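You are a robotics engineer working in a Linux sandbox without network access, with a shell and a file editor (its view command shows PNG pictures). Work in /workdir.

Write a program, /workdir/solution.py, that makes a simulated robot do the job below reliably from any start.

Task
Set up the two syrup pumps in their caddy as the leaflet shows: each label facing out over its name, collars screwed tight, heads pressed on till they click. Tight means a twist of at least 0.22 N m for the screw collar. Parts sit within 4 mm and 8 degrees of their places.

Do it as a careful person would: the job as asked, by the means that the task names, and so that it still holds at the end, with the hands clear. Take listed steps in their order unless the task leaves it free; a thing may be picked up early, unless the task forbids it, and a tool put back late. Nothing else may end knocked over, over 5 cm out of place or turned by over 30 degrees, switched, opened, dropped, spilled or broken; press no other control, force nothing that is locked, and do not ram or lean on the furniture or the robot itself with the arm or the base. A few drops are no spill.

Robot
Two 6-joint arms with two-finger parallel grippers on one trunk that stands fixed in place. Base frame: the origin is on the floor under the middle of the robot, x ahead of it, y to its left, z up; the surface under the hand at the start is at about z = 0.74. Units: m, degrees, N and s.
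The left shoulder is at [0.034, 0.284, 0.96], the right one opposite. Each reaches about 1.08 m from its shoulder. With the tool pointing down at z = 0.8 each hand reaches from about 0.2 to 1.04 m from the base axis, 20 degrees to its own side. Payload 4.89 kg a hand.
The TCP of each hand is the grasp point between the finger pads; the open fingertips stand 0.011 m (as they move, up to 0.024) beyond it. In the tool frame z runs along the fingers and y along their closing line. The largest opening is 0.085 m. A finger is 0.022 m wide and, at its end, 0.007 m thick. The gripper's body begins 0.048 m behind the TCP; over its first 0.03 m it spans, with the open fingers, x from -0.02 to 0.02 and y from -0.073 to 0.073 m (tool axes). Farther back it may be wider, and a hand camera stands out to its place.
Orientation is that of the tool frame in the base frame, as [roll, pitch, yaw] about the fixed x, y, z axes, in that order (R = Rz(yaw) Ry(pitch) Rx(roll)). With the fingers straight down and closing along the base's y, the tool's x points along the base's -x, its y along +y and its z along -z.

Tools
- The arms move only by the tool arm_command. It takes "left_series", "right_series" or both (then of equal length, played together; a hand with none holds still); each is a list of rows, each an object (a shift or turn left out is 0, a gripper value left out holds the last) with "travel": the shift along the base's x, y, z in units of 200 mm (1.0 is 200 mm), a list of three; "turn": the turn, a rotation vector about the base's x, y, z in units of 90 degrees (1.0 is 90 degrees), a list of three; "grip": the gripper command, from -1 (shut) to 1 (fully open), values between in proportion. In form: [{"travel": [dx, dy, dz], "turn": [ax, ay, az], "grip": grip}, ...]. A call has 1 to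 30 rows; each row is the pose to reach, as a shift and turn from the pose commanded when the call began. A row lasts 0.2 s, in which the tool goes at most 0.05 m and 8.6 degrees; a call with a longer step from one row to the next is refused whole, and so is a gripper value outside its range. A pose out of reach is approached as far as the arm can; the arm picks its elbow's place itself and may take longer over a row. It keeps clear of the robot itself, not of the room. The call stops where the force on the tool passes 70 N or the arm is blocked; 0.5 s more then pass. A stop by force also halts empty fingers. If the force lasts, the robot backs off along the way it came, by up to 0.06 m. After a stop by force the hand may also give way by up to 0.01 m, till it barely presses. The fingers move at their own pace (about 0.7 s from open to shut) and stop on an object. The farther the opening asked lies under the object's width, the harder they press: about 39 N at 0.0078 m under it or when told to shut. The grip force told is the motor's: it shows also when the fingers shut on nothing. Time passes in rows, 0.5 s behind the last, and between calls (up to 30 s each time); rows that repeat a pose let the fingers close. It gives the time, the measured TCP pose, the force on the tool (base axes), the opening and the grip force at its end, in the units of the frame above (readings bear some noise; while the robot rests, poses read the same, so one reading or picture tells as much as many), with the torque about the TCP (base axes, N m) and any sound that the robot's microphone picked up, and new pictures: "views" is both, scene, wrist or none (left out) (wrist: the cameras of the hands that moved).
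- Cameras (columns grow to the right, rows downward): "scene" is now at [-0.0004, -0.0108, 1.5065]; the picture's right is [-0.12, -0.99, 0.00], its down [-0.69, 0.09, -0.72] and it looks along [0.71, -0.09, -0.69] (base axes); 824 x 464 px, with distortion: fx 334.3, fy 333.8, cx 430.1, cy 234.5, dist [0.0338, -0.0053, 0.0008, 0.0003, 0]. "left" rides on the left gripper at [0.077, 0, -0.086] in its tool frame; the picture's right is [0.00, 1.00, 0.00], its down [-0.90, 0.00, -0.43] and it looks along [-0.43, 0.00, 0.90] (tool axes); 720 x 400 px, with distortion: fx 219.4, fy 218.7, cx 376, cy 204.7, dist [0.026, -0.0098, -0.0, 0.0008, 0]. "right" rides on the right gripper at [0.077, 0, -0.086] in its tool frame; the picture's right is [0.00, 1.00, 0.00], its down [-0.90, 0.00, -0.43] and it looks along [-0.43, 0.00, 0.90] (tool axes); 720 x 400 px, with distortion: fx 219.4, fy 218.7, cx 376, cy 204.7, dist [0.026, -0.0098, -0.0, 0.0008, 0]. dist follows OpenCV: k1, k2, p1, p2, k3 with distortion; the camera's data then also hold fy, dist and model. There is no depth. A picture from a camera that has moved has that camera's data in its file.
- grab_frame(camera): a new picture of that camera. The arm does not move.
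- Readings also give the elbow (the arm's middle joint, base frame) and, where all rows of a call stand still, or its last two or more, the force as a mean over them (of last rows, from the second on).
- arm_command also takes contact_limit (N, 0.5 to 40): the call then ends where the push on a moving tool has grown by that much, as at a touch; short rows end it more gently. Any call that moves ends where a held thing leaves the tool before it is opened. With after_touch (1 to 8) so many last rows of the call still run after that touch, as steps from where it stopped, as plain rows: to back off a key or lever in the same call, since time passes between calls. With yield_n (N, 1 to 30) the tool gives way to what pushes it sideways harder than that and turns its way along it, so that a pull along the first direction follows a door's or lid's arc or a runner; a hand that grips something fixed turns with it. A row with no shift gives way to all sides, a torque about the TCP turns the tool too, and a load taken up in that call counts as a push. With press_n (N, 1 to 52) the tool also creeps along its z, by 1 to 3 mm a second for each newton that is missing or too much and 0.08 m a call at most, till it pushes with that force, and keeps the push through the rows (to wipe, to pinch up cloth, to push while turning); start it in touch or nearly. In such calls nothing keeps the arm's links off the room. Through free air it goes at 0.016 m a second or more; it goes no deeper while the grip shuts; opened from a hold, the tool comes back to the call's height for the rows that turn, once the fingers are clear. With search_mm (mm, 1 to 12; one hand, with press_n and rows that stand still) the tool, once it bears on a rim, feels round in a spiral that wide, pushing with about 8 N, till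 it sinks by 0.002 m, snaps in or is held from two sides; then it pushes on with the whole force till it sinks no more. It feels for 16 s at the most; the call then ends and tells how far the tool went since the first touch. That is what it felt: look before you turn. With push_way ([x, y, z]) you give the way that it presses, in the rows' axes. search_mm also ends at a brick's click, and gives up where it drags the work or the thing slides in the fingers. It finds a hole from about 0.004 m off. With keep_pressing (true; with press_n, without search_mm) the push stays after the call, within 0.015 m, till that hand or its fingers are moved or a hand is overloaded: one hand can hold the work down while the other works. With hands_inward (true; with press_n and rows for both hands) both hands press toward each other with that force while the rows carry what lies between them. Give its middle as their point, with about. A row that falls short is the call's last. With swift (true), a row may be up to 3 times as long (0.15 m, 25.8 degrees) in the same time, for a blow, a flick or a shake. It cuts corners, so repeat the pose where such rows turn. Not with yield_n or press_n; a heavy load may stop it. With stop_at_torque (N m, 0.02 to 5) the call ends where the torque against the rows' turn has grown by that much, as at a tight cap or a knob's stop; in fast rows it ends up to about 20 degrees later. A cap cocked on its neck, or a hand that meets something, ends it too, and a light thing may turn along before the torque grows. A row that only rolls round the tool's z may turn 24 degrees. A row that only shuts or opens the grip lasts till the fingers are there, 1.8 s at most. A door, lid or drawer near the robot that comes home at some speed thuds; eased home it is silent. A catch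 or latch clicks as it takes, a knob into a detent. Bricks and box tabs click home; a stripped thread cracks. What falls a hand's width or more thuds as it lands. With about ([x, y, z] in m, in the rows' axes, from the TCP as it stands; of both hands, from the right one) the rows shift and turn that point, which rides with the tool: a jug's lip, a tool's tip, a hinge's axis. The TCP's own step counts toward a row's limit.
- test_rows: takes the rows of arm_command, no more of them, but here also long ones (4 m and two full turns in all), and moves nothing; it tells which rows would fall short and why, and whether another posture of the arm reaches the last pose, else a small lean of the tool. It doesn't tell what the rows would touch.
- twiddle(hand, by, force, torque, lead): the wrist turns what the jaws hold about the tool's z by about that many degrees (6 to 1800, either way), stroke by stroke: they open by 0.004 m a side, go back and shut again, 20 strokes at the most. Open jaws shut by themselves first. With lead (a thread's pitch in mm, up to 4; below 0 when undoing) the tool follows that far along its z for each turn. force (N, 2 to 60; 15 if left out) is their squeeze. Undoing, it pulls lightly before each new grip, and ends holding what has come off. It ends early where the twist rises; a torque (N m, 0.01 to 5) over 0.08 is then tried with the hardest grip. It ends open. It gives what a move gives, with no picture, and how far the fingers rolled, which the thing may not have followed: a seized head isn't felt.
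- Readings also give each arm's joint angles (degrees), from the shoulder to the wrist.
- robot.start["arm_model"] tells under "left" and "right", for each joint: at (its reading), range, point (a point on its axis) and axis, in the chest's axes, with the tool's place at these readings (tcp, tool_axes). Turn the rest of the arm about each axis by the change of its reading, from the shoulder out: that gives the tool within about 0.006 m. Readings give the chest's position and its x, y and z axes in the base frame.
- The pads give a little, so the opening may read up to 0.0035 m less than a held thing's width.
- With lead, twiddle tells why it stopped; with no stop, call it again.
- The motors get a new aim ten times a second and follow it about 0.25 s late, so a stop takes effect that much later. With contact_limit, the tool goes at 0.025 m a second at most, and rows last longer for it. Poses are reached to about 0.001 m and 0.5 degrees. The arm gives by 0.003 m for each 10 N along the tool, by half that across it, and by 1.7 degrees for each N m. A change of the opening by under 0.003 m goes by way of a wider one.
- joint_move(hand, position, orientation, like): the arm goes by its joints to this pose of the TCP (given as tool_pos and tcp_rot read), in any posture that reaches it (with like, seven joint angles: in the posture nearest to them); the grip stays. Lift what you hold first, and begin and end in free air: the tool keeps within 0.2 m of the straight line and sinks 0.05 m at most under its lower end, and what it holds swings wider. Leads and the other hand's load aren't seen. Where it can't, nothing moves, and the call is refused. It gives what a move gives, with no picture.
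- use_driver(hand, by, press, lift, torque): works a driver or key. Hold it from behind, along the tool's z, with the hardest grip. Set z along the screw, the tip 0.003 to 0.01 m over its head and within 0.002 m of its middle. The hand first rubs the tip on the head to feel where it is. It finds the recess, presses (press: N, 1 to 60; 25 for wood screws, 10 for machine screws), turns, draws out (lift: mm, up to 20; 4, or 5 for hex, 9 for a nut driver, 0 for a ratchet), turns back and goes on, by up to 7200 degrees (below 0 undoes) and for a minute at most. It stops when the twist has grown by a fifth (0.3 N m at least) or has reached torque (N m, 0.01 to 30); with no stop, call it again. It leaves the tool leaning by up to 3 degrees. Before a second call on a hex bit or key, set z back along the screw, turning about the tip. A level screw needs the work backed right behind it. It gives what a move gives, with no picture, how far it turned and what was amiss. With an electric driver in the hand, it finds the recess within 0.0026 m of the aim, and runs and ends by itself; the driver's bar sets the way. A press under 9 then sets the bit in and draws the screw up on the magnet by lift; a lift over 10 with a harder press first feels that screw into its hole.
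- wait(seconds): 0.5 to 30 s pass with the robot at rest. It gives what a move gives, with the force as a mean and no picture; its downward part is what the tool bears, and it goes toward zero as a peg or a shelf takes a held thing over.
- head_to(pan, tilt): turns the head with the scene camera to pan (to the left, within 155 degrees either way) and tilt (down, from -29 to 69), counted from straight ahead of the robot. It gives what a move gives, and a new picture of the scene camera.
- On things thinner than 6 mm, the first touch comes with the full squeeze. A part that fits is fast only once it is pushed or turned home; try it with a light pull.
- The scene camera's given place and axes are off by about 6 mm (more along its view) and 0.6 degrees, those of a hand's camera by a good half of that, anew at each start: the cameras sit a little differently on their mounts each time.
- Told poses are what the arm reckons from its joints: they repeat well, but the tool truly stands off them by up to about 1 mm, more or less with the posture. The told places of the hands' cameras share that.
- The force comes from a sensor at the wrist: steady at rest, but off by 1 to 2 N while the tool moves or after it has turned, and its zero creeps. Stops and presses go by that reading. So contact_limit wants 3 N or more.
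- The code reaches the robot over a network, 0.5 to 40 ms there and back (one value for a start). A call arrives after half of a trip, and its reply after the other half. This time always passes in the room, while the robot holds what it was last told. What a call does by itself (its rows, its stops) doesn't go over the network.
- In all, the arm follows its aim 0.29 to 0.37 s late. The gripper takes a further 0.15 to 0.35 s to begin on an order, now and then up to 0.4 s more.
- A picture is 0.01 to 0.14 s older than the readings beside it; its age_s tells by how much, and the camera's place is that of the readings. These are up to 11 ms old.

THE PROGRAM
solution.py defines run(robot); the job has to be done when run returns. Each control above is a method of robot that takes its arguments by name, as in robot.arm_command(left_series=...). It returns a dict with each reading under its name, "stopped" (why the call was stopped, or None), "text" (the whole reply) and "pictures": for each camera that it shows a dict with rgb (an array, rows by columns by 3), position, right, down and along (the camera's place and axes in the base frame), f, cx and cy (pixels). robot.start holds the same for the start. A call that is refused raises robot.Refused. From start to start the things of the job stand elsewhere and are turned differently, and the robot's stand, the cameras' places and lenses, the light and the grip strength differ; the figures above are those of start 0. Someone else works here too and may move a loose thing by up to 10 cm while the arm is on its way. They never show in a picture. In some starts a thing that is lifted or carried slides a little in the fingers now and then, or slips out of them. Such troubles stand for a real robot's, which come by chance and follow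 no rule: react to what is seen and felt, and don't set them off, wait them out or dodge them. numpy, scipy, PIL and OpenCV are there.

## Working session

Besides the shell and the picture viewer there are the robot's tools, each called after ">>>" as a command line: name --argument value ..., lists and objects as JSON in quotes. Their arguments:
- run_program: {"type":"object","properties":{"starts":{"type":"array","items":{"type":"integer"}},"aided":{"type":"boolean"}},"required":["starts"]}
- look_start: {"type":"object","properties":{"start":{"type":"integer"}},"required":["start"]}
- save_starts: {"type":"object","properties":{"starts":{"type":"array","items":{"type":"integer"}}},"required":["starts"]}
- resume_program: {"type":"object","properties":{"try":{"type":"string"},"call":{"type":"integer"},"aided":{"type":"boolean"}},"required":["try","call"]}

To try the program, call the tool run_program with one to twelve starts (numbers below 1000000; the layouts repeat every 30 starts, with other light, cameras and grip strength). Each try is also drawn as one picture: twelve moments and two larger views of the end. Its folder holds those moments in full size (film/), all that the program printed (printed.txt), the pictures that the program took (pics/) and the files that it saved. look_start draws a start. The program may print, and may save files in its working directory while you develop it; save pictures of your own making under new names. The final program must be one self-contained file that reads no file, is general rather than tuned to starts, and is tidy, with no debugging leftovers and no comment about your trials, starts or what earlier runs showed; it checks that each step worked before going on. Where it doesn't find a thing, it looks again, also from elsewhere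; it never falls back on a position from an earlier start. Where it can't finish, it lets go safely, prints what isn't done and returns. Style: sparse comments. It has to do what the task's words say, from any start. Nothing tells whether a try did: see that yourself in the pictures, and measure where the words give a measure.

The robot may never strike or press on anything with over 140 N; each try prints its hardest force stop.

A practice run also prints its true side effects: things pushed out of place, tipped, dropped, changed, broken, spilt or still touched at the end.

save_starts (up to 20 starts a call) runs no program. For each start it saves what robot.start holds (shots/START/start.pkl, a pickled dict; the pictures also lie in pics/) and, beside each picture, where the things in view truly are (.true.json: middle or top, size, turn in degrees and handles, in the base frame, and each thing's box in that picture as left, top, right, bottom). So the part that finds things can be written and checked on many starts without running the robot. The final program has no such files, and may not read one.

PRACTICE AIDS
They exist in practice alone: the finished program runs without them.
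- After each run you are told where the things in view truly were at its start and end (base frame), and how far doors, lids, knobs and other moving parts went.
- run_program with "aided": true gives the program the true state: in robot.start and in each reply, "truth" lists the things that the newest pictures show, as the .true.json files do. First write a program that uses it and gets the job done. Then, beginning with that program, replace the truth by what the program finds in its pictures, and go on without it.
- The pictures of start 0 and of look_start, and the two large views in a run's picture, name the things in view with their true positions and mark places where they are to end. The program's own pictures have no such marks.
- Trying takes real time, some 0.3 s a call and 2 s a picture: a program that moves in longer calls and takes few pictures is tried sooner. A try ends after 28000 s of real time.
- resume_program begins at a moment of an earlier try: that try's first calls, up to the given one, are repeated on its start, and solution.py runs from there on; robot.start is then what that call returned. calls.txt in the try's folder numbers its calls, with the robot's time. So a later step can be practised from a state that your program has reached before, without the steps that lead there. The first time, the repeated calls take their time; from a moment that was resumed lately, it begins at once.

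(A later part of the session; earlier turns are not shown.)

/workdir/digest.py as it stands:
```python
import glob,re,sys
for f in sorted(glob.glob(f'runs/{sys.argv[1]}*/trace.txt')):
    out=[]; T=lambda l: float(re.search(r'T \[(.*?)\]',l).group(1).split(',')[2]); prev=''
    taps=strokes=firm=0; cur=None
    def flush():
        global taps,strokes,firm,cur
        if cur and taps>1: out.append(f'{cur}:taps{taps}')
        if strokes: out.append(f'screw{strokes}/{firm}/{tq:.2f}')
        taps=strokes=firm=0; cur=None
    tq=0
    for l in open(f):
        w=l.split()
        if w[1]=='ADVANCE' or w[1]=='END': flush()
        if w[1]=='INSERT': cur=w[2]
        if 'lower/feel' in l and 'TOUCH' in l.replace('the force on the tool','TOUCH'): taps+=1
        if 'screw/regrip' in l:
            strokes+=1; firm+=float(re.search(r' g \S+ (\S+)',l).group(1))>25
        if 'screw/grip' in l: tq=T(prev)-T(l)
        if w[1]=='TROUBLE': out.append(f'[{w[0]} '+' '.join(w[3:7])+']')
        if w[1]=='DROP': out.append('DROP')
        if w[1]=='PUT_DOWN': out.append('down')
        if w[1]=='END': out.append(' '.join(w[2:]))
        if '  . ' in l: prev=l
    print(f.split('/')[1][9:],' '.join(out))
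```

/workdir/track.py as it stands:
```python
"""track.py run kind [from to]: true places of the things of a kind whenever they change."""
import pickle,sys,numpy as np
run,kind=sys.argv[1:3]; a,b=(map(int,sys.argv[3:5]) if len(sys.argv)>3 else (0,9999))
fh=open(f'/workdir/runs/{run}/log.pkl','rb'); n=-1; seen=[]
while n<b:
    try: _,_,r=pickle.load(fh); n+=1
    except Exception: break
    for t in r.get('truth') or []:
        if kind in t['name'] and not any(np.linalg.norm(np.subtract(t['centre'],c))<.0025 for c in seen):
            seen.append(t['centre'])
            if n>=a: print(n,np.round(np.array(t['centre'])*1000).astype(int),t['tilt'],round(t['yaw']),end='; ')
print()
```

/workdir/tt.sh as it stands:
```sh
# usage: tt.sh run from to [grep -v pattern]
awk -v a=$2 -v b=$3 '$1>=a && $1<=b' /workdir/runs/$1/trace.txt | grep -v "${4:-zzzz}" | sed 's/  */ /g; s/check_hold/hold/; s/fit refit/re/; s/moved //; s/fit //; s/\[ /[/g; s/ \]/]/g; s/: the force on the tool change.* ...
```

>>> run_program --starts '[122,124,126,128,130,132,134,138]' --aided true

```text
start 122: the program ran to its end; ended at 1229 s after 532 calls; force stops 0; side effects: none; picture: runs/020_start122/film.png
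truly, at the start (base frame, m): syrup caddy middle [0.837, -0.023, 0.762], turned 38.0 degrees; drip catcher middle [0.623, -0.038, 0.748], turned -83.0 degrees; lime syrup bottle middle [0.85, -0.23, 0.806], turned -11.0 degrees; pump barrel middle [0.61, 0.096, 0.761], turned 171.0 degrees; pump plunger middle [0.71, 0.189, 0.792], turned -86.0 degrees; mango syrup bottle middle [0.84, -0.375, 0.806], turned -175.0 degrees; pump barrel middle [0.537, 0.127, 0.75], turned -15.0 degrees; pump plunger middle [0.648, 0.185, 0.792], turned -86.0 degrees; screw collar middle [0.681, -0.18, 0.756], turned 120.0 degrees; pump head middle [0.943, -0.297, 0.752], turned -179.0 degrees; screw collar middle [0.647, -0.316, 0.756], turned -78.0 degrees; pump head middle [0.572, -0.302, 0.752], turned 145.0 degrees; coffee press middle [0.605, -0.525, 0.757], turned -90.0 degrees; blue brewing cup middle [0.72, -0.525, 0.77], turned -90.0 degrees; drying stand middle [0.741, 0.192, 0.803], turned -86.0 degrees; red filter lid middle [0.61, -0.62, 0.753], turned -90.0 degrees
truly, at the end (base frame, m): syrup caddy middle [0.837, -0.023, 0.762], turned 38.0 degrees; drip catcher middle [0.856, -0.046, 0.756], turned -142.0 degrees; lime syrup bottle middle [0.778, -0.029, 0.814], turned 32.0 degrees; pump barrel middle [0.857, 0.032, 0.829], turned -10.0 degrees; pump plunger middle [0.779, -0.029, 0.886], turned -85.0 degrees; mango syrup bottle middle [0.857, 0.032, 0.814], turned 32.0 degrees; pump barrel middle [0.779, -0.029, 0.829], turned 52.0 degrees; pump plunger middle [0.857, 0.032, 0.886], turned 9.0 degrees; screw collar middle [0.778, -0.029, 0.883], turned 110.0 degrees; pump head middle [0.792, -0.048, 0.932], turned 36.0 degrees; screw collar middle [0.857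, 0.032, 0.883], turned 136.0 degrees; pump head middle [0.871, 0.013, 0.933], turned 36.0 degrees; brown carton back bottom flap middle [0.606, 0.6, 0.751], turned to 0.0 degrees (shut 90.0, open 0.0); coffee press middle [0.605, -0.525, 0.757], turned -90.0 degrees; brown carton right bottom flap middle [0.61, 0.57, 0.744], turned to -0.0 degrees (shut 90.0, open 0.0); red filter lid middle [0.61, -0.62, 0.753], turned -90.0 degrees
truly, parts that move: brown carton back bottom flap turns from 90 (shut) to 0 (open) degrees: 0 at the start, 0 to 0 on the way, 0 at the end; brown carton right bottom flap turns from 90 (shut) to 0 (open) degrees: -0 at the start, -0 to -0 on the way, -0 at the end; brown carton front bottom flap turns from 90 (shut) to 0 (open) degrees: 0 at the start, 0 to 0 on the way, 0 at the end; brown carton back top flap turns from 90 (shut) to 0 (open) degrees: 0 at the start, 0 to 0 on the way, 0 at the end; brown carton right wall turns from 90 (shut) to 0 (open) degrees: 2 at the start, 2 to 2 on the way, 2 at the end; brown carton right top flap turns from 90 (shut) to 0 (open) degrees: -0 at the start, -0 to -0 on the way, -0 at the end; brown carton left bottom flap turns from 90 (shut) to 0 (open) degrees: 0 at the start, 0 to 0 on the way, 0 at the end
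the barrel is not where it was
the plunger slipped out of the fingers
the collar slipped out of the fingers
the collar does not show where it should be
the head slipped out of the fingers

start 124: the program ran to its end; ended at 1369 s after 573 calls; force stops 0; side effects: none; picture: runs/020_start124/film.png
truly, at the start (base frame, m): syrup caddy middle [0.881, 0.033, 0.762], turned 86.0 degrees; drip catcher middle [0.652, 0.019, 0.748], turned 84.0 degrees; lime syrup bottle middle [0.642, -0.256, 0.806], turned 97.0 degrees; pump barrel middle [0.936, 0.293, 0.75], turned -123.0 degrees; pump plunger middle [0.725, 0.293, 0.792], turned -91.0 degrees; mango syrup bottle middle [0.865, -0.201, 0.806], turned -118.0 degrees; pump barrel middle [0.636, 0.221, 0.75], turned -61.0 degrees; pump plunger middle [0.663, 0.294, 0.792], turned -91.0 degrees; screw collar middle [0.723, -0.234, 0.756], turned 85.0 degrees; pump head middle [0.752, -0.156, 0.752], turned -114.0 degrees; screw collar middle [0.974, -0.28, 0.756], turned -128.0 degrees; pump head middle [0.647, -0.16, 0.752], turned 121.0 degrees; drying stand middle [0.756, 0.292, 0.803], turned -91.0 degrees; red tape gun middle [0.774, 0.469, 0.769], turned 10.0 degrees; coffee press middle [0.655, -0.425, 0.757], turned -90.0 degrees; blue brewing cup middle [0.77, -0.425, 0.77], turned -90.0 degrees
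truly, at the end (base frame, m): syrup caddy middle [0.849, 0.059, 0.762], turned 86.0 degrees; drip catcher middle [0.88, 0.058, 0.756], turned 86.0 degrees; lime syrup bottle middle [0.815, 0.011, 0.814], turned 81.0 degrees; pump barrel middle [0.822, 0.111, 0.829], turned -83.0 degrees; pump plunger middle [0.816, 0.011, 0.886], turned -103.0 degrees; mango syrup bottle middle [0.821, 0.111, 0.814], turned 81.0 degrees; pump barrel middle [0.815, 0.011, 0.829], turned -8.0 degrees; pump plunger middle [0.822, 0.111, 0.886], turned 71.0 degrees; screw collar middle [0.821, 0.111, 0.883], turned -103.0 degrees; pump head middle [0.838, 0.009, 0.932], turned 84.0 degrees; screw collar middle [0.815, 0.011, 0.883], turned -148.0 degrees; pump head middle [0.846, 0.107, 0.93], turned 83.0 degrees; red filter lid middle [0.66, -0.52, 0.753], turned -90.0 degrees; gold filter saucer middle [0.675, -0.629, 0.751], turned -82.0 degrees; brown carton right bottom flap middle [0.66, 0.67, 0.744], turned to -0.0 degrees (shut 90.0, open 0.0); brown carton back bottom flap middle [0.656, 0.7, 0.751], turned to 0.0 degrees (shut 90.0, open 0.0)
truly, parts that move: brown carton right bottom flap turns from 90 (shut) to 0 (open) degrees: -0 at the start, -0 to -0 on the way, -0 at the end; brown carton back bottom flap turns from 90 (shut) to 0 (open) degrees: 0 at the start, 0 to 0 on the way, 0 at the end; brown carton right wall turns from 90 (shut) to 0 (open) degrees: 2 at the start, 2 to 2 on the way, 2 at the end; brown carton right top flap turns from 90 (shut) to 0 (open) degrees: -0 at the start, -0 to -0 on the way, -0 at the end
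the barrel slipped out of the fingers
the plunger slipped out of the fingers
the plunger slipped out of the fingers
the collar slipped out of the fingers
the head slipped out of the fingers
the head slipped out of the fingers

start 126: the program ran to its end; ended at 1369 s after 675 calls; force stops 0; side effects: none; picture: runs/020_start126/film.png
truly, at the start (base frame, m): syrup caddy middle [0.803, -0.085, 0.762], turned -62.0 degrees; drip catcher middle [0.645, -0.302, 0.748], turned -134.0 degrees; lime syrup bottle middle [0.787, -0.362, 0.806], turned -108.0 degrees; pump barrel middle [0.561, -0.138, 0.75], turned 125.0 degrees; pump plunger middle [0.707, 0.119, 0.792], turned -72.0 degrees; mango syrup bottle middle [0.795, -0.455, 0.806], turned -57.0 degrees; pump barrel middle [0.71, 0.22, 0.75], turned -112.0 degrees; pump plunger middle [0.648, 0.1, 0.792], turned -72.0 degrees; screw collar middle [0.51, -0.313, 0.756], turned -99.0 degrees; pump head middle [0.518, -0.42, 0.752], turned -156.0 degrees; screw collar middle [0.861, -0.307, 0.756], turned -90.0 degrees; pump head middle [0.639, -0.433, 0.752], turned 10.0 degrees; drying stand middle [0.736, 0.129, 0.803], turned -72.0 degrees; red tape gun middle [0.674, 0.319, 0.769], turned 10.0 degrees; coffee press middle [0.555, -0.575, 0.757], turned -90.0 degrees; blue brewing cup middle [0.67, -0.575, 0.77], turned -90.0 degrees
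truly, at the end (base frame, m): syrup caddy middle [0.803, -0.085, 0.762], turned -62.0 degrees; drip catcher middle [0.777, -0.1, 0.756], turned -62.0 degrees; lime syrup bottle middle [0.807, -0.027, 0.814], turned -67.0 degrees; pump barrel middle [0.807, -0.026, 0.829], turned 126.0 degrees; pump plunger middle [0.807, -0.026, 0.886], turned -84.0 degrees; mango syrup bottle middle [0.854, -0.115, 0.814], turned -67.0 degrees; pump barrel middle [0.854, -0.115, 0.829], turned 34.0 degrees; pump plunger middle [0.853, -0.114, 0.886], turned -124.0 degrees; screw collar middle [0.807, -0.027, 0.883], turned -118.0 degrees; pump head middle [0.787, -0.037, 0.932], turned -64.0 degrees; screw collar middle [0.854, -0.115, 0.883], turned -110.0 degrees; pump head middle [0.833, -0.124, 0.932], turned -64.0 degrees; brown carton back bottom flap middle [0.556, 0.55, 0.751], turned to 0.0 degrees (shut 90.0, open 0.0); coffee press middle [0.555, -0.575, 0.757], turned -90.0 degrees; brown carton right bottom flap middle [0.56, 0.52, 0.744], turned to -0.0 degrees (shut 90.0, open 0.0); red filter lid middle [0.56, -0.67, 0.753], turned -90.0 degrees
truly, parts that move: brown carton back bottom flap turns from 90 (shut) to 0 (open) degrees: 0 at the start, 0 to 0 on the way, 0 at the end; brown carton right bottom flap turns from 90 (shut) to 0 (open) degrees: -0 at the start, -0 to -0 on the way, -0 at the end; brown carton front bottom flap turns from 90 (shut) to 0 (open) degrees: 0 at the start, 0 to 0 on the way, 0 at the end; brown carton right wall turns from 90 (shut) to 0 (open) degrees: 2 at the start, 2 to 2 on the way, 2 at the end; brown carton right top flap turns from 90 (shut) to 0 (open) degrees: -0 at the start, -0 to -0 on the way, -0 at the end; brown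 carton back top flap turns from 90 (shut) to 0 (open) degrees: 0 at the start, 0 to 0 on the way, 0 at the end
the barrel does not show where it should be
the plunger slipped out of the fingers
the collar slipped out of the fingers
the head slipped out of the fingers

start 128: the program ran to its end; ended at 1359 s after 579 calls; force stops 0; side effects: none; picture: runs/020_start128/film.png
truly, at the start (base frame, m): syrup caddy middle [0.863, 0.071, 0.762], turned 1.0 degrees; drip catcher middle [0.651, 0.139, 0.748], turned -3.0 degrees; lime syrup bottle middle [0.713, -0.088, 0.806], turned 9.0 degrees; pump barrel middle [0.608, 0.263, 0.75], turned 171.0 degrees; pump plunger middle [0.77, 0.289, 0.792], turned -90.0 degrees; mango syrup bottle middle [0.889, -0.232, 0.806], turned 58.0 degrees; pump barrel middle [0.856, 0.404, 0.75], turned -63.0 degrees; pump plunger middle [0.708, 0.289, 0.792], turned -90.0 degrees; screw collar middle [0.715, -0.231, 0.756], turned 162.0 degrees; pump head middle [0.794, -0.204, 0.752], turned 153.0 degrees; screw collar middle [0.627, -0.176, 0.756], turned -54.0 degrees; pump head middle [0.882, -0.132, 0.752], turned -160.0 degrees; coffee press middle [0.655, -0.375, 0.757], turned -90.0 degrees; blue brewing cup middle [0.77, -0.375, 0.77], turned -90.0 degrees; coffee glass middle [0.89, -0.375, 0.783], turned -90.0 degrees; red filter lid middle [0.66, -0.47, 0.753], turned -90.0 degrees
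truly, at the end (base frame, m): syrup caddy middle [0.863, 0.071, 0.762], turned 1.0 degrees; drip catcher middle [0.863, 0.041, 0.756], turned 1.0 degrees; lime syrup bottle middle [0.812, 0.101, 0.814], turned -5.0 degrees; pump barrel middle [0.813, 0.101, 0.829], turned -170.0 degrees; pump plunger middle [0.912, 0.102, 0.886], turned -111.0 degrees; mango syrup bottle middle [0.912, 0.103, 0.814], turned -4.0 degrees; pump barrel middle [0.912, 0.102, 0.829], turned 39.0 degrees; pump plunger middle [0.813, 0.102, 0.886], turned -96.0 degrees; screw collar middle [0.812, 0.101, 0.883], turned 168.0 degrees; pump head middle [0.911, 0.079, 0.932], turned -2.0 degrees; screw collar middle [0.912, 0.103, 0.883], turned -37.0 degrees; pump head middle [0.812, 0.078, 0.931], turned -2.0 degrees; gold filter saucer middle [0.675, -0.579, 0.751], turned -82.0 degrees; red filter lid middle [0.66, -0.47, 0.753], turned -90.0 degrees; blue filter saucer middle [0.669, -0.693, 0.751], turned -75.0 degrees
truly, parts that move: brown carton right bottom flap turns from 90 (shut) to 0 (open) degrees: -0 at the start, -0 to -0 on the way, -0 at the end; brown carton right wall turns from 90 (shut) to 0 (open) degrees: 2 at the start, 2 to 2 on the way, 2 at the end; brown carton right top flap turns from 90 (shut) to 0 (open) degrees: -0 at the start, -0 to -0 on the way, -0 at the end
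the lime is not where it was
the lime slipped out of the fingers
stopped in row 2 (left hand): the held thing left the tool; the commanded pose is now the measured one
the collar is not where it was
the lime is not where it was
the plunger slipped out of the fingers
the collar slipped out of the fingers
the head slipped out of the fingers
the head slipped out of the fingers
stopped in row 3 (right hand): the held thing left the tool; the commanded pose is now the measured one

start 130: the program ran to its end; ended at 1323 s after 565 calls; force stops 0; side effects: none; picture: runs/020_start130/film.png
truly, at the start (base frame, m): syrup caddy middle [0.82, -0.049, 0.762], turned 29.0 degrees; drip catcher middle [0.613, -0.096, 0.748], turned -116.0 degrees; lime syrup bottle middle [0.7, -0.262, 0.806], turned -20.0 degrees; pump barrel middle [0.925, 0.246, 0.75], turned -27.0 degrees; pump plunger middle [0.69, 0.201, 0.792], turned -84.0 degrees; mango syrup bottle middle [0.932, -0.233, 0.806], turned -161.0 degrees; pump barrel middle [0.592, 0.229, 0.75], turned 162.0 degrees; pump plunger middle [0.628, 0.194, 0.792], turned -84.0 degrees; screw collar middle [0.692, -0.365, 0.756], turned 34.0 degrees; pump head middle [0.578, 0.059, 0.752], turned -162.0 degrees; screw collar middle [0.781, -0.206, 0.756], turned -100.0 degrees; pump head middle [0.594, -0.283, 0.752], turned 103.0 degrees; drying stand middle [0.721, 0.204, 0.803], turned -84.0 degrees; red tape gun middle [0.724, 0.419, 0.769], turned 10.0 degrees; coffee press middle [0.605, -0.475, 0.757], turned -90.0 degrees; blue brewing cup middle [0.72, -0.475, 0.77], turned -90.0 degrees
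truly, at the end (base frame, m): syrup caddy middle [0.82, -0.049, 0.762], turned 29.0 degrees; drip catcher middle [0.835, -0.074, 0.756], turned -151.0 degrees; lime syrup bottle middle [0.762, -0.047, 0.814], turned 24.0 degrees; pump barrel middle [0.762, -0.047, 0.829], turned -23.0 degrees; pump plunger middle [0.849, 0.002, 0.886], turned -95.0 degrees; mango syrup bottle middle [0.849, 0.003, 0.814], turned 24.0 degrees; pump barrel middle [0.849, 0.003, 0.829], turned 5.0 degrees; pump plunger middle [0.762, -0.047, 0.886], turned -114.0 degrees; screw collar middle [0.762, -0.047, 0.883], turned 14.0 degrees; pump head middle [0.772, -0.067, 0.932], turned 27.0 degrees; screw collar middle [0.849, 0.003, 0.883], turned -144.0 degrees; pump head middle [0.86, -0.019, 0.933], turned 26.0 degrees; red filter lid middle [0.61, -0.57, 0.753], turned -90.0 degrees; brown carton back bottom flap middle [0.606, 0.65, 0.751], turned to 0.0 degrees (shut 90.0, open 0.0); brown carton right bottom flap middle [0.61, 0.62, 0.744], turned to -0.0 degrees (shut 90.0, open 0.0); coffee press middle [0.605, -0.475, 0.757], turned -90.0 degrees
truly, parts that move: brown carton back bottom flap turns from 90 (shut) to 0 (open) degrees: 0 at the start, 0 to 0 on the way, 0 at the end; brown carton right bottom flap turns from 90 (shut) to 0 (open) degrees: -0 at the start, -0 to -0 on the way, -0 at the end; brown carton back top flap turns from 90 (shut) to 0 (open) degrees: 0 at the start, 0 to 0 on the way, 0 at the end; brown carton right top flap turns from 90 (shut) to 0 (open) degrees: -0 at the start, -0 to -0 on the way, -0 at the end; brown carton right wall turns from 90 (shut) to 0 (open) degrees: 2 at the start, 2 to 2 on the way, 2 at the end
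the plunger slipped out of the fingers
the collar slipped out of the fingers
the head slipped out of the fingers
the head is not where it was

start 132: the program ran to its end; ended at 852 s after 308 calls; force stops 0; side effects: none; picture: runs/020_start132/film.png
truly, at the start (base frame, m): syrup caddy middle [0.765, 0.001, 0.762], turned -89.0 degrees; drip catcher middle [0.581, 0.035, 0.748], turned 89.0 degrees; lime syrup bottle middle [0.857, -0.302, 0.806], turned 172.0 degrees; pump barrel middle [0.863, 0.142, 0.75], turned 107.0 degrees; pump plunger middle [0.7, 0.23, 0.792], turned -96.0 degrees; mango syrup bottle middle [0.671, -0.156, 0.806], turned 171.0 degrees; pump barrel middle [0.918, 0.021, 0.75], turned -34.0 degrees; pump plunger middle [0.639, 0.237, 0.792], turned -96.0 degrees; screw collar middle [0.805, -0.164, 0.756], turned 166.0 degrees; pump head middle [0.918, -0.198, 0.752], turned -137.0 degrees; screw collar middle [0.756, -0.261, 0.756], turned -75.0 degrees; pump head middle [0.61, -0.239, 0.752], turned 57.0 degrees; blue brewing cup middle [0.72, -0.425, 0.77], turned -90.0 degrees; drying stand middle [0.731, 0.227, 0.803], turned -96.0 degrees; coffee press middle [0.605, -0.425, 0.757], turned -90.0 degrees; coffee glass middle [0.84, -0.425, 0.783], turned -90.0 degrees
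truly, at the end (base frame, m): syrup caddy middle [0.765, 0.001, 0.762], turned -89.0 degrees; drip catcher middle [0.736, 0.001, 0.756], turned 91.0 degrees; lime syrup bottle middle [0.797, 0.052, 0.814], turned -90.0 degrees; pump barrel middle [0.798, -0.049, 0.829], turned 103.0 degrees; pump plunger middle [0.811, 0.175, 0.747], turned 82.0 degrees; mango syrup bottle middle [0.797, -0.049, 0.814], turned -89.0 degrees; pump barrel middle [0.796, 0.053, 0.829], turned 46.0 degrees; pump plunger middle [0.796, 0.052, 0.886], turned -99.0 degrees; screw collar middle [0.805, -0.164, 0.756], turned 166.0 degrees; pump head middle [0.918, -0.198, 0.752], turned -137.0 degrees; screw collar middle [0.756, -0.261, 0.756], turned -75.0 degrees; pump head middle [0.61, -0.239, 0.752], turned 57.0 degrees; red filter lid middle [0.61, -0.52, 0.753], turned -90.0 degrees; gold filter saucer middle [0.625, -0.629, 0.751], turned -82.0 degrees; brown carton right bottom flap middle [0.61, 0.67, 0.744], turned to -0.0 degrees (shut 90.0, open 0.0); brown carton back bottom flap middle [0.606, 0.7, 0.751], turned to 0.0 degrees (shut 90.0, open 0.0)
truly, parts that move: brown carton right bottom flap turns from 90 (shut) to 0 (open) degrees: -0 at the start, -0 to -0 on the way, -0 at the end; brown carton back bottom flap turns from 90 (shut) to 0 (open) degrees: 0 at the start, 0 to 0 on the way, 0 at the end
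the plunger slipped out of the fingers
no hand can bring the plunger to its place
no hand can bring the plunger to its place
no hand can bring the plunger to its place
no hand can bring the plunger to its place
no hand can bring the plunger to its place
no hand can bring the plunger to its place
no hand can bring the plunger to its place
no hand can bring the plunger to its place
no hand can bring the plunger to its place
no hand can bring the plunger to its place
no hand can bring the plunger to its place
no hand can bring the plunger to its place
no hand can bring the plunger to its place
no hand can bring the plunger to its place
not done: plunger on mango
not done: collar on lime
not done: collar on mango
not done: head on lime
not done: head on mango

start 134: the program ran to its end; ended at 2755 s after 1114 calls; force stops 0; side effects: sp head1 on the floor; picture: runs/020_start134/film.png
truly, at the start (base frame, m): syrup caddy middle [0.833, -0.106, 0.762], turned -9.0 degrees; drip catcher middle [0.628, -0.01, 0.748], turned -83.0 degrees; lime syrup bottle middle [0.762, -0.259, 0.806], turned 80.0 degrees; pump barrel middle [0.674, 0.251, 0.75], turned -97.0 degrees; pump plunger middle [0.696, 0.16, 0.792], turned -82.0 degrees; mango syrup bottle middle [0.851, -0.293, 0.806], turned -58.0 degrees; pump barrel middle [0.906, 0.081, 0.75], turned 90.0 degrees; pump plunger middle [0.635, 0.152, 0.792], turned -82.0 degrees; screw collar middle [0.601, -0.134, 0.756], turned -139.0 degrees; pump head middle [0.589, -0.218, 0.752], turned 76.0 degrees; screw collar middle [0.674, -0.264, 0.756], turned -128.0 degrees; pump head middle [0.538, -0.004, 0.752], turned 164.0 degrees; drying stand middle [0.727, 0.165, 0.803], turned -82.0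 degrees; blue brewing cup middle [0.72, -0.475, 0.77], turned -90.0 degrees; coffee press middle [0.605, -0.475, 0.757], turned -90.0 degrees; red tape gun middle [0.724, 0.419, 0.769], turned 10.0 degrees
truly, at the end (base frame, m): syrup caddy middle [0.833, -0.106, 0.762], turned -9.0 degrees; drip catcher middle [0.829, -0.135, 0.756], turned -9.0 degrees; lime syrup bottle middle [0.789, -0.067, 0.814], turned -14.0 degrees; pump barrel middle [0.788, -0.067, 0.829], turned -162.0 degrees; pump plunger middle [0.887, -0.084, 0.886], turned -62.0 degrees; mango syrup bottle middle [0.887, -0.083, 0.814], turned -14.0 degrees; pump barrel middle [0.887, -0.083, 0.829], turned 27.0 degrees; pump plunger middle [0.788, -0.068, 0.886], turned -84.0 degrees; screw collar middle [0.789, -0.067, 0.883], turned 65.0 degrees; pump head middle [0.784, -0.092, 0.93], turned -9.0 degrees; screw collar middle [0.887, -0.083, 0.883], turned -171.0 degrees; pump head middle [0.654, 0.677, 0.012], turned -83.0 degrees; red filter lid middle [0.61, -0.57, 0.753], turned -90.0 degrees; brown carton back bottom flap middle [0.606, 0.65, 0.751], turned to 0.0 degrees (shut 90.0, open 0.0); brown carton right bottom flap middle [0.61, 0.62, 0.744], turned to -0.0 degrees (shut 90.0, open 0.0); coffee press middle [0.605, -0.475, 0.757], turned -90.0 degrees
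truly, parts that move: brown carton back bottom flap turns from 90 (shut) to 0 (open) degrees: 0 at the start, 0 to 0 on the way, 0 at the end; brown carton right bottom flap turns from 90 (shut) to 0 (open) degrees: -0 at the start, -0 to -0 on the way, -0 at the end; brown carton back top flap turns from 90 (shut) to 0 (open) degrees: 0 at the start, 0 to 0 on the way, 0 at the end; brown carton right top flap turns from 90 (shut) to 0 (open) degrees: -0 at the start, -0 to -0 on the way, -0 at the end; brown carton right wall turns from 90 (shut) to 0 (open) degrees: 2 at the start, 2 to 2 on the way, 2 at the end
the plunger slipped out of the fingers
the collar slipped out of the fingers
the collar slipped out of the fingers
the head slipped out of the fingers
the head slipped out of the fingers
the head is nowhere to be seen
the head is nowhere to be seen
the head is nowhere to be seen
the head is nowhere to be seen
the head is nowhere to be seen
the head is nowhere to be seen
the head is nowhere to be seen
the head is nowhere to be seen
the head is nowhere to be seen
the head is nowhere to be seen
the head is nowhere to be seen
the head is nowhere to be seen
the head is nowhere to be seen
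the head is nowhere to be seen
not done: head on mango

start 138: the program ran to its end; ended at 1739 s after 676 calls; force stops 0; side effects: none; picture: runs/020_start138/film.png
truly, at the start (base frame, m): syrup caddy middle [0.779, -0.131, 0.762], turned -89.0 degrees; drip catcher middle [0.569, 0.001, 0.748], turned 101.0 degrees; lime syrup bottle middle [0.876, -0.378, 0.806], turned -140.0 degrees; pump barrel middle [0.938, -0.125, 0.75], turned -23.0 degrees; pump plunger middle [0.785, 0.135, 0.792], turned -87.0 degrees; mango syrup bottle middle [0.744, -0.32, 0.806], turned 107.0 degrees; pump barrel middle [0.574, -0.137, 0.75], turned -75.0 degrees; pump plunger middle [0.723, 0.132, 0.792], turned -87.0 degrees; screw collar middle [0.736, 0.057, 0.756], turned -91.0 degrees; pump head middle [0.847, -0.281, 0.752], turned 175.0 degrees; screw collar middle [0.641, -0.338, 0.756], turned -93.0 degrees; pump head middle [0.62, -0.216, 0.752], turned -15.0 degrees; drying stand middle [0.816, 0.136, 0.803], turned -87.0 degrees; red tape gun middle [0.724, 0.319, 0.769], turned 10.0 degrees; coffee press middle [0.605, -0.575, 0.757], turned -90.0 degrees; blue brewing cup middle [0.72, -0.575, 0.77], turned -90.0 degrees
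truly, at the end (base frame, m): syrup caddy middle [0.779, -0.131, 0.762], turned -89.0 degrees; drip catcher middle [0.748, -0.13, 0.76], turned 91.0 degrees; lime syrup bottle middle [0.81, -0.081, 0.814], turned -94.0 degrees; pump barrel middle [0.812, -0.181, 0.829], turned 38.0 degrees; pump plunger middle [0.811, -0.181, 0.886], turned -100.0 degrees; mango syrup bottle middle [0.811, -0.181, 0.814], turned -94.0 degrees; pump barrel middle [0.809, -0.081, 0.829], turned 9.0 degrees; pump plunger middle [0.809, -0.08, 0.886], turned -94.0 degrees; screw collar middle [0.811, -0.181, 0.883], turned -165.0 degrees; pump head middle [0.786, -0.08, 0.932], turned -90.0 degrees; screw collar middle [0.81, -0.081, 0.883], turned -112.0 degrees; pump head middle [0.788, -0.181, 0.932], turned -91.0 degrees; brown carton back bottom flap middle [0.606, 0.55, 0.751], turned to 0.0 degrees (shut 90.0, open 0.0); coffee press middle [0.605, -0.575, 0.757], turned -90.0 degrees; brown carton right bottom flap middle [0.61, 0.52, 0.744], turned to -0.0 degrees (shut 90.0, open 0.0); red filter lid middle [0.61, -0.67, 0.753], turned -90.0 degrees
truly, parts that move: brown carton back bottom flap turns from 90 (shut) to 0 (open) degrees: 0 at the start, 0 to 0 on the way, 0 at the end; brown carton right bottom flap turns from 90 (shut) to 0 (open) degrees: -0 at the start, -0 to -0 on the way, -0 at the end; brown carton front bottom flap turns from 90 (shut) to 0 (open) degrees: 0 at the start, 0 to 0 on the way, 0 at the end; brown carton left bottom flap turns from 90 (shut) to 0 (open) degrees: 0 at the start, 0 to 0 on the way, 0 at the end; brown carton right wall turns from 90 (shut) to 0 (open) degrees: 2 at the start, 2 to 2 on the way, 2 at the end; brown carton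 right top flap turns from 90 (shut) to 0 (open) degrees: -0 at the start, -0 to -0 on the way, -0 at the end; brown carton back top flap turns from 90 (shut) to 0 (open) degrees: 0 at the start, 0 to 0 on the way, 0 at the end
the plunger slipped out of the fingers
the collar slipped out of the fingers
the collar slipped out of the fingers
stopped in row 1 (right hand): the held thing left the tool; the commanded pose is now the measured one
the collar slipped out of the fingers
the head slipped out of the fingers
the head slipped out of the fingers
the head does not show where it should be
the head slipped out of the fingers
stopped in row 1 (right hand): the held thing left the tool; the commanded pose is now the measured one
```

```bash
cd /workdir; python3 digest.py 020; for s in 124 128 134 138; do echo "== $s"; grep "GRASP\|TROUBLE\|DROP\|PUT_DOWN\|INSERT" runs/020_start$s/trace.txt | awk '$2=="GRASP"{g=$0; sub(/@.*\]/,"",g); sub(/ t=.*/,"",g); d=""} $2=="DROP"{d="inj"} $2=="PUT_DOWN"||$2=="INSERT"{g=g" "$2} $2=="TROUBLE"&&d==""{print g " -> " $1,$3,$4,$5,$6}'; done; grep -h "refit head" runs/020_start124/trace.txt runs/020_start134/trace.txt runs/020_start128/trace.txt| tail -30 | sed 's/  */ /g' | cut -c1-130
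```

```text
122 [88 barrel is not where] DROP [146 plunger slipped out of] DROP [211 collar slipped out of] collar:taps3 screw12/3/0.41 [333 collar does not show] down screw11/1/0.44 DROP [446 head slipped out of] down t=1228.7 cpu=158
124 down [131 barrel slipped out of] DROP [180 plunger slipped out of] [197 plunger slipped out of] down DROP [267 collar slipped out of] collar:taps3 screw11/1/0.39 down collar:taps3 screw11/1/0.36 DROP [448 head slipped out of] down [493 head slipped out of] down down t=1369.4 cpu=208
126 down [122 barrel does not show] DROP [161 plunger slipped out of] DROP [217 collar slipped out of] collar:taps3 screw15/6/0.43 screw14/5/0.51 DROP [591 head slipped out of] down t=1368.6 cpu=140
128 [34 lime is not where] [66 lime slipped out of] [67 in row 2 (left] [79 collar is not where] down [103 lime is not where] DROP [200 plunger slipped out of] DROP [254 collar slipped out of] screw11/1/0.39 collar:taps11 screw11/1/0.43 DROP [441 head slipped out of] down down [502 head slipped out of] [503 in row 3 (right] down down t=1358.8 cpu=206
130 down down DROP [163 plunger slipped out of] DROP [219 collar slipped out of] collar:taps5 screw11/1/0.43 screw11/1/0.46 DROP [455 head slipped out of] [468 head is not where] down down t=1323.2 cpu=216
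132 down down DROP [165 plunger slipped out of] [190 hand can bring the] [199 hand can bring the] [208 hand can bring the] [217 hand can bring the] [226 hand can bring the] [235 hand can bring the] [244 hand can bring the] [253 hand can bring the] [262 hand can bring the] [271 hand can bring the] [280 hand can bring the] [289 hand can bring the] [298 hand can bring the] [307 hand can bring the] t=852.4 cpu=217
134 down DROP [147 plunger slipped out of] DROP [203 collar slipped out of] [221 collar slipped out of] down screw11/1/0.39 down screw20/6/0.31 DROP [557 head slipped out of] [575 head slipped out of] down down [717 head is nowhere to] [755 head is nowhere to] [784 head is nowhere to] [813 head is nowhere to] [842 head is nowhere to] [881 head is nowhere to] [910 head is nowhere to] [939 head is nowhere to] [968 head is nowhere to] [997 head is nowhere to] [1026 head is nowhere to] [1055 head is nowhere to] [1084 head is nowhere to] [1113 head is nowhere to] t=2754.9 cpu=1019
138 catcher:taps2 down DROP [153 plunger slipped out of] DROP [211 collar slipped out of] collar:taps4 screw11/0/0.35 [288 collar slipped out of] [289 in row 1 (right] down [325 collar slipped out of] screw11/0/0.39 DROP [434 head slipped out of] down down [553 head slipped out of] [573 head does not show] down [605 head slipped out of] [606 in row 1 (right] down down t=1738.8 cpu=411
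== 124
120 GRASP barrel left 1.6 tilt 90 PUT_DOWN -> 131 the barrel slipped out
189 GRASP plunger left 0.3 tilt 0 -> 197 the plunger slipped out
483 GRASP head left 1.8 tilt 50 PUT_DOWN -> 493 the head slipped out
== 128
30 GRASP catcher left 1.5 tilt 0 -> 34 the lime is not
58 GRASP lime left 0.0 tilt 0 -> 66 the lime slipped out
58 GRASP lime left 0.0 tilt 0 -> 67 stopped in row 2
76 GRASP lime right 1.2 tilt 60 -> 79 the collar is not
88 GRASP lime right 0.6 tilt 60 PUT_DOWN -> 103 the lime is not
493 GRASP head right 1.8 tilt 50 PUT_DOWN -> 502 the head slipped out
493 GRASP head right 1.8 tilt 50 PUT_DOWN -> 503 stopped in row 3
== 134
212 GRASP collar right 0.2 tilt 0 INSERT -> 221 the collar slipped out
566 GRASP head right 0.1 tilt 0 INSERT -> 575 the head slipped out
661 GRASP head right 0.0 tilt 0 INSERT -> 717 the head is nowhere
661 GRASP head right 0.0 tilt 0 INSERT -> 755 the head is nowhere
661 GRASP head right 0.0 tilt 0 INSERT -> 784 the head is nowhere
661 GRASP head right 0.0 tilt 0 INSERT -> 813 the head is nowhere
661 GRASP head right 0.0 tilt 0 INSERT -> 842 the head is nowhere
661 GRASP head right 0.0 tilt 0 INSERT -> 881 the head is nowhere
661 GRASP head right 0.0 tilt 0 INSERT -> 910 the head is nowhere
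661 GRASP head right 0.0 tilt 0 INSERT -> 939 the head is nowhere
661 GRASP head right 0.0 tilt 0 INSERT -> 968 the head is nowhere
661 GRASP head right 0.0 tilt 0 INSERT -> 997 the head is nowhere
661 GRASP head right 0.0 tilt 0 INSERT -> 1026 the head is nowhere
661 GRASP head right 0.0 tilt 0 INSERT -> 1055 the head is nowhere
661 GRASP head right 0.0 tilt 0 INSERT -> 1084 the head is nowhere
661 GRASP head right 0.0 tilt 0 INSERT -> 1113 the head is nowhere
== 138
280 GRASP collar right 2.7 tilt 30 -> 288 the collar slipped out
280 GRASP collar right 2.7 tilt 30 -> 289 stopped in row 1
315 GRASP collar right 0.2 tilt 0 INSERT -> 325 the collar slipped out
544 GRASP head right 0.1 tilt 0 INSERT -> 553 the head slipped out
570 GRASP head right 2.5 tilt 120 -> 573 the head does not
597 GRASP head right 1.7 tilt 50 -> 605 the head slipped out
597 GRASP head right 1.7 tilt 50 -> 606 stopped in row 1
546 fit refit head q 0.67 seen 41 moved [0.1 0.2 0. ] [0. 0. 0.4] err [-0.3 0.5 0. ] yaw 0 tilt 0.0/0
548 fit refit head q 0.76 seen 66 moved [ 0.3 -0.1 0. ] [ 0. 0. -0.1] err [0. 0.5 0. ] yaw 0 tilt 0.0/0
568 fit refit head q 0.70 seen 41 moved [-0.4 -0.2 0. ] [0. 0. 0.3] err [-0.3 -0. 0. ] yaw 1 tilt 0.0/0
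570 fit refit head q 0.70 seen 64 moved [ 0.2 -0.1 0. ] [ 0. 0. -0.4] err [-0.2 -0.1 0. ] yaw 0 tilt 0.0/0
625 fit refit head q 0.59 seen 34 moved [-0.1 0.1 0. ] [ 0. -0. 0.1] err [-0.2 -0.3 -1.1] yaw 0 tilt 180.0/180
627 fit refit head q 0.47 seen 41 moved [0. 0.1 0. ] [ 0. -0. 0.5] err [-0.2 -0.3 -1.1] yaw 1 tilt 180.0/180
638 fit refit head q 0.69 seen 61 moved [-1.1 0.4 0. ] [-0. -0. 1.2] err [-0.2 -0.8 -0.4] yaw 0 tilt 90.0/90
640 fit refit head q 0.60 seen 13 moved [-0.2 -0.2 0. ] [ 0. 0. -0.4] err [-0.4 -1. -0.4] yaw -0 tilt 90.0/90
642 fit refit head q 0.53 seen 28 moved [0.1 0.1 0. ] [-0. -0. 0.2] err [-0.3 -0.9 -0.4] yaw -0 tilt 90.0/90
663 fit refit head q 0.60 seen 41 moved [-0. -0.1 0. ] [0. 0. 0.] err [ 0.2 -0.5 0. ] yaw -0 tilt 0.0/0
665 fit refit head q 0.60 seen 64 moved [ 0.3 -0. 0. ] [0. 0. 0.1] err [ 0.5 -0.5 0. ] yaw -0 tilt 0.0/0
688 fit refit head q 0.79 seen 57 moved [-1.1 -2.5 0. ] [0. 0. 1.3] err [-0.7 -0. 2. ] yaw -1 tilt 0.0/7
430 fit refit head q 0.80 seen 46 moved [-0.5 -0.1 0. ] [0. 0. 0.1] err [ 0.3 -0. 0. ] yaw 0 tilt 0.0/0
432 fit refit head q 0.70 seen 63 moved [-0.5 -0. 0. ] [0. 0. 0.3] err [-0.2 -0.1 0. ] yaw 0 tilt 0.0/0
452 fit refit head q 0.76 seen 46 moved [-0.5 -0.1 0. ] [0. 0. 0.5] err [-0.1 0. 0. ] yaw 1 tilt 0.0/0
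454 fit refit head q 0.69 seen 63 moved [ 0.2 -0.2 0. ] [0. 0. 0.1] err [ 0.1 -0.1 0. ] yaw 1 tilt 0.0/0
476 fit refit head q 0.45 seen 61 moved [0.4 0.4 0. ] [ 0. 0. -0.6] err [0.3 1.3 1. ] yaw -0 tilt 0.0/4
479 fit refit head q 0.55 seen 33 moved [-0.3 -0.1 0. ] [ 0. 0. -0.] err [-0.1 0.5 0. ] yaw 0 tilt 180.0/180
481 fit refit head q 0.45 seen 40 moved [-0.1 -0.3 0. ] [-0. 0. 0.4] err [-0.2 0.2 0. ] yaw 0 tilt 180.0/180
493 fit refit head q 0.84 seen 62 moved [0.2 0.5 0. ] [0. 0. 1.5] err [ 0.5 0.5 -0.4] yaw 1 tilt 90.0/90
495 fit refit head q 0.58 seen 11 moved [ 1.1 -0.3 0. ] [ 0. 0. -0.1] err [ 1.6 0.2 -0.4] yaw 0 tilt 90.0/90
497 fit refit head q 0.58 seen 28 moved [-0.7 -0.4 0. ] [-0. 0. 0.1] err [ 0.8 -0.2 -0.4] yaw 1 tilt 90.0/90
515 fit refit head q 0.70 seen 33 moved [0.1 0.4 0. ] [ 0. -0. 0.2] err [ 0.5 -0.2 0.1] yaw -0 tilt 180.0/180
517 fit refit head q 0.60 seen 40 moved [-0.3 -0. 0. ] [-0. 0. -0.1] err [ 0.2 -0.2 0.1] yaw -0 tilt 180.0/180
529 fit refit head q 0.67 seen 60 moved [0.3 0. 0. ] [0. 0. 0.1] err [ 0.1 1.2 -0.4] yaw 0 tilt 90.0/90
532 fit refit head q 0.52 seen 32 moved [-0.4 -0.5 0. ] [-0. -0. -0.7] err [-0.4 0.7 -0.4] yaw -1 tilt 90.0/90
534 fit refit head q 0.50 seen 44 moved [-0.1 0.4 0. ] [0. 0. 0.3] err [-0.4 1.1 -0.4] yaw -0 tilt 90.0/90
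556 fit refit head q 0.76 seen 38 moved [-0. 0.1 0. ] [0. 0. 0.3] err [0.8 0.3 0. ] yaw 0 tilt 0.0/0
558 fit refit head q 0.82 seen 49 moved [-0. 0.4 0. ] [ 0. 0. -0.2] err [0.8 0.8 0. ] yaw -0 tilt 0.0/0
578 fit refit head q 0.89 seen 47 moved [-0. -0.2 0. ] [0. 0. 0.1] err [0.7 0. 0. ] yaw 0 tilt 0.0/0
```

```bash
cd /workdir; awk '/INSERT catcher/{f=1} /ADVANCE lime/{f=0} f' runs/020_start138/trace.txt | sed 's/  */ /g' | cut -c1-150; python3 track.py 020_start138 catcher | head -30
```

```text
39 INSERT catcher caddy t=107.9
40 . carry_over/travel r 111.0 [ 748.8 -132.2 832. ] F [ 0. 0.1 -0.7] T [-0.02, 0.01, 0.01] g 54.0 21.6 
41 . look/look r 111.8 [ 748.5 -132. 832. ] F [-0.1 0.1 -0.6] T [-0.01, 0.0, 0.0] g 54.0 21.4 
41 fit check_hold catcher q 0.67 seen 88 moved [-0. 1.5 -1.7] [0. 0. 0.1] err [-1.4 -1.3 -1.4] yaw -0 tilt 0.2/0
41 fit refit caddy q 0.48 seen 298 moved [-1.1 0.7 0. ] [ 0. 0. -0.3] err [-0.7 0.4 0.5] yaw -0 tilt 0.0/0
42 . lower/move r 113.1 [ 747.7 -132.5 815.6] F [-0.1 -0.2 -0.5] T [0.05, -0.01, 0.02] g 54.0 21.8 
43 . lower/feel r 118.0 [ 747.7 -132.7 778.9] F [ 0.1 0. -0.4] T [0.0, 0.01, 0.0] g 54.0 21.8 d): the force on the tool change
44 . insert/lower r 119.1 [ 748.1 -132.3 782. ] F [ 0.2 0. -1.1] T [0.0, 0.02, -0.03] g 54.0 22.2 
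45 . lower/feel r 120.7 [ 747.5 -132.6 778. ] F [0.3 0.3 0.7] T [-0.04, 0.04, 0.01] g 54.0 21.7 ): the force on the tool changed
46 . settle/grip r 122.1 [ 747.5 -132.4 778. ] F [-0.1 -0.1 0.9] T [0.01, -0.01, 0.02] g 66.1 0.1 
47 . settle/move r 123.3 [ 747. -132.6 813.3] F [-0.2 0.3 0.1] T [-0.05, -0.02, 0.01] g 66.1 0.1 
48 . settle/look r 124.1 [ 747.1 -132.6 813.2] F [-0.4 0.2 0.6] T [-0.02, -0.07, 0.01] g 66.1 0.0 
48 fit refit catcher q 0.50 seen 100 moved [ 0.2 -1.9 0. ] [0. 0. 0.9] err [-1.4 -2.9 -3.5] yaw -179 tilt 0.0/2
0 [569   1 748] 0 101; 39 [569   1 793] 0 101; 40 [ 750 -130  813] 0 91; 42 [ 748 -130  797] 0 91; 43 [ 749 -130  760] 2 91; 44 [ 749 -130  764] 2 92; 
```

```bash
cd /workdir; python3 track.py 020_start134 head 545 720 | cut -c1-2500; bash tt.sh 020_start134 661 692 | cut -c1-120; python3 track.py 020_start134 plunger 660 700
```

```text
552 [ 588 -218  797] 0 76; 553 [ 777 -227  809] 0 18; 554 [ 779 -206  799] 55 8; 555 [ 676 -150  752] 180 44; 574 [538  -4 797] 0 164; 575 [499 348  98] 152 170; 576 [654 677  12] 180 -83; 631 [ 676 -150  796] 180 44; 632 [ 649 -149  791] 90 45; 634 [ 649 -149  769] 90 45; 635 [ 649 -149  751] 90 45; 646 [ 648 -149  797] 90 46; 647 [ 620 -149  799] 32 -91; 649 [ 620 -149  777] 32 -92; 650 [ 620 -149  759] 32 -92; 651 [ 618 -158  752] 0 -55; 669 [ 618 -158  797] 0 -56; 670 [784 -90 959] 10 -13; 672 [785 -90 947] 10 -9; 673 [785 -90 936] 10 -9; 681 [785 -91 933] 10 -9; 685 [785 -91 929] 10 -9; 
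661 . look_from/look r 1399.9 [658.5 -193.7 993.9] F [-15. 3.9 2.3] T [-0.65, -2.12, 0.04] g 41.5 0.0 
661 search head [(0.83, [618.0, -157.0, 752.0], 0), (0.52, [653.0, -128.0, 752.0], 0), (0.51, [654.0, -160.0, 752.0], 0)
661 truly [([618.0, -157.0, 752.0], 0, -56.0), ([654.0, 677.0, 12.0], 180, -83.0)] yaw -56 axis [0. 0. 1.]
661 GRASP head@[618. -157. 752.] right 0.0 tilt 0 t=1399.9
662 . grasp/travel r 1421.7 [636.7 -144.5 930.1] F [-9.1 2.2 2.2] T [-0.36, -1.3, 0.06] g 41.5 0.1 
663 . look/look r 1422.5 [637. -144.6 930.] F [-8.9 1.9 1.8] T [-0.31, -1.29, 0.06] g 41.5 0.1 
663 re head q 0.60 seen 41 [-0. -0.1 0.] [0. 0. 0.] err [0.2 -0.5 0.] yaw -0 tilt 0.0/0
664 . grasp/travel r 1423.9 [637.3 -144.5 812.8] F [-9.7 1.9 2.6] T [-0.32, -1.38, 0.04] g 41.5 0.0 
665 . look/look r 1424.7 [637.5 -144.5 812.9] F [-9.8 2.1 2.] T [-0.35, -1.4, 0.06] g 41.5 0.0 
665 re head q 0.60 seen 64 [0.3 -0. 0.] [0. 0. 0.1] err [0.5 -0.5 0.] yaw -0 tilt 0.0/0
666 . grasp/move r 1425.7 [637.4 -144.5 807.7] F [-9. 2.2 1.8] T [-0.35, -1.29, 0.05] g 41.5 0.1 
667 . grasp/feel r 1428.5 [637.9 -144.6 767.5] F [0.1 -0.4 0.] T [0.06, 0.01, 0.01] g 41.5 0.0 
668 . take/grip r 1430.1 [637.9 -144.6 767.5] F [0.2 -0.1 0.4] T [0.02, 0.03, 0.0] g 30.0 41.4 
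669 . pick/move r 1431.5 [637.4 -144.8 812.8] F [0.2 0.2 -1.3] T [-0.03, 0.03, -0.01] g 30.0 42.3 
669 ADVANCE head lime t=1431.5
669 INSERT head lime t=1431.5
670 . carry_over/travel r 1435.1 [789.3 -67.1 979.7] F [-4.2 1.7 0.2] T [-0.27, -0.6, 0.0] g 30.0 41.4 
671 . look/look r 1435.9 [789.2 -67. 979.8] F [-4.1 1.3 0.5] T [-0.22, -0.58, -0.01] g 30.0 41.9 
671 hold head q 0.80 seen 37 [-0.6 1. -4.1] [0. 0. -3.6] err [-0.4 1.2 1.2] yaw -2 tilt 0.0/10
671 re plunger q 0.42 seen 35 [0.3 0.2 0.] [0. 0. 0.] err [0.7 2.5 0.] yaw 74 tilt 0.0/0
672 . lower/move r 1436.9 [788.6 -66.8 968.] F [-4.6 1.4 0.4] T [-0.23, -0.67, 0.0] g 30.0 41.7 
673 . lower/feel r 1439.3 [788.9 -67. 956.7] F [-0.1 -0.3 -1.] T [0.03, -0.02, 0.0] g 30.0 41.8 ) TOUCH
674 . press/move r 1440.1 [787.9 -67.4 956.5] F [-0.2 0. -0.7] T [0.0, -0.05, 0.01] g 30.0 42.0 
675 . press/move r 1440.9 [787.9 -68.3 955.6] F [-0.6 0.2 -0.3] T [-0.01, -0.08, 0.01] g 30.0 41.8 
676 . press/move r 1441.7 [788.3 -68.3 955.5] F [0.2 0.3 3.2] T [-0.07, 0.05, 0.0] g 30.0 41.4 
677 . press/move r 1442.5 [788.5 -68.2 955.6] F [-0.1 0.4 4.7] T [-0.07, 0.03, 0.0] g 30.0 41.7 
678 . press/move r 1443.3 [788.6 -68.2 955.4] F [0.4 0.3 6.4] T [-0.09, 0.11, 0.0] g 30.0 42.0 
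679 . press/move r 1444.1 [788.7 -68. 954.6] F [-0.5 0.1 9.6] T [-0.09, 0.03, -0.01] g 30.0 42.0 
680 . press/move r 1444.9 [788.8 -68. 954.4] F [-0.7 -0.1 9.8] T [-0.07, 0.02, -0.01] g 30.0 42.4 
681 . press/move r 1445.7 [788.9 -68.1 953.9] F [-1. -0.3 13.8] T [-0.07, 0.06, 0.0] g 30.0 42.2 
682 . press/move r 1446.5 [788.4 -68.1 953.4] F [-0.6 -0.8 15.] T [-0.02, 0.12, 0.0] g 30.0 41.5 
683 . press/move r 1447.2 [788.6 -68. 953.1] F [-1.2 -0.5 17.3] T [-0.1, 0.08, 0.0] g 30.0 41.8 
684 . press/move r 1448.0 [788.7 -68. 952.8] F [-1.6 -0.1 18.5] T [-0.16, 0.06, 0.0] g 30.0 41.6 
685 . press/move r 1448.8 [789.1 -67.8 949.9] F [-2. 0.1 15.2] T [-0.15, -0.03, 0.01] g 30.0 41.8 snap 
686 . settle/grip r 1450.6 [789.7 -67.9 949.5] F [-0.5 0.8 0.] T [-0.1, -0.07, -0.01] g 42.7 0.1 
687 . settle/move r 1451.8 [788.5 -67.8 975.9] F [0. -0.2 -0.6] T [0.03, 0.0, -0.01] g 42.7 0.0 
688 . settle/look r 1452.6 [788.4 -67.6 975.6] F [-0.1 -0.1 -0.4] T [0.03, -0.01, -0.01] g 42.7 0.0 
688 re head q 0.79 seen 57 [-1.1 -2.5 0.] [0. 0. 1.3] err [-0.7 -0. 2.] yaw -1 tilt 0.0/7
688 ADVANCE head mango t=1452.6
688 FIND head@False t=1452.6
689 . survey/travel r 1456.0 [560.4 -329.6 1009.5] F [4.5 -0.9 -0.7] T [0.19, 0.64, 0.0] g 42.7 0.0 
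690 . survey/look r 1457.6 [559.7 -330.6 1009.3] F [5.2 -0.8 -1.1] T [0.16, 0.74, 0.0] g 42.7 0.1 
691 . survey/travel r 1460.1 [559.3 -89.6 1009.5] F [4.2 -1.2 -1.1] T [0.21, 0.6, -0.01] g 42.7 0.1 
692 . survey/look r 1460.9 [559.4 -89.8 1009.6] F [4.5 -1.5 -1.4] T [0.26, 0.63, -0.03] g 42.7 0.0 
675 [788 -68 886] 1 -84; 
```

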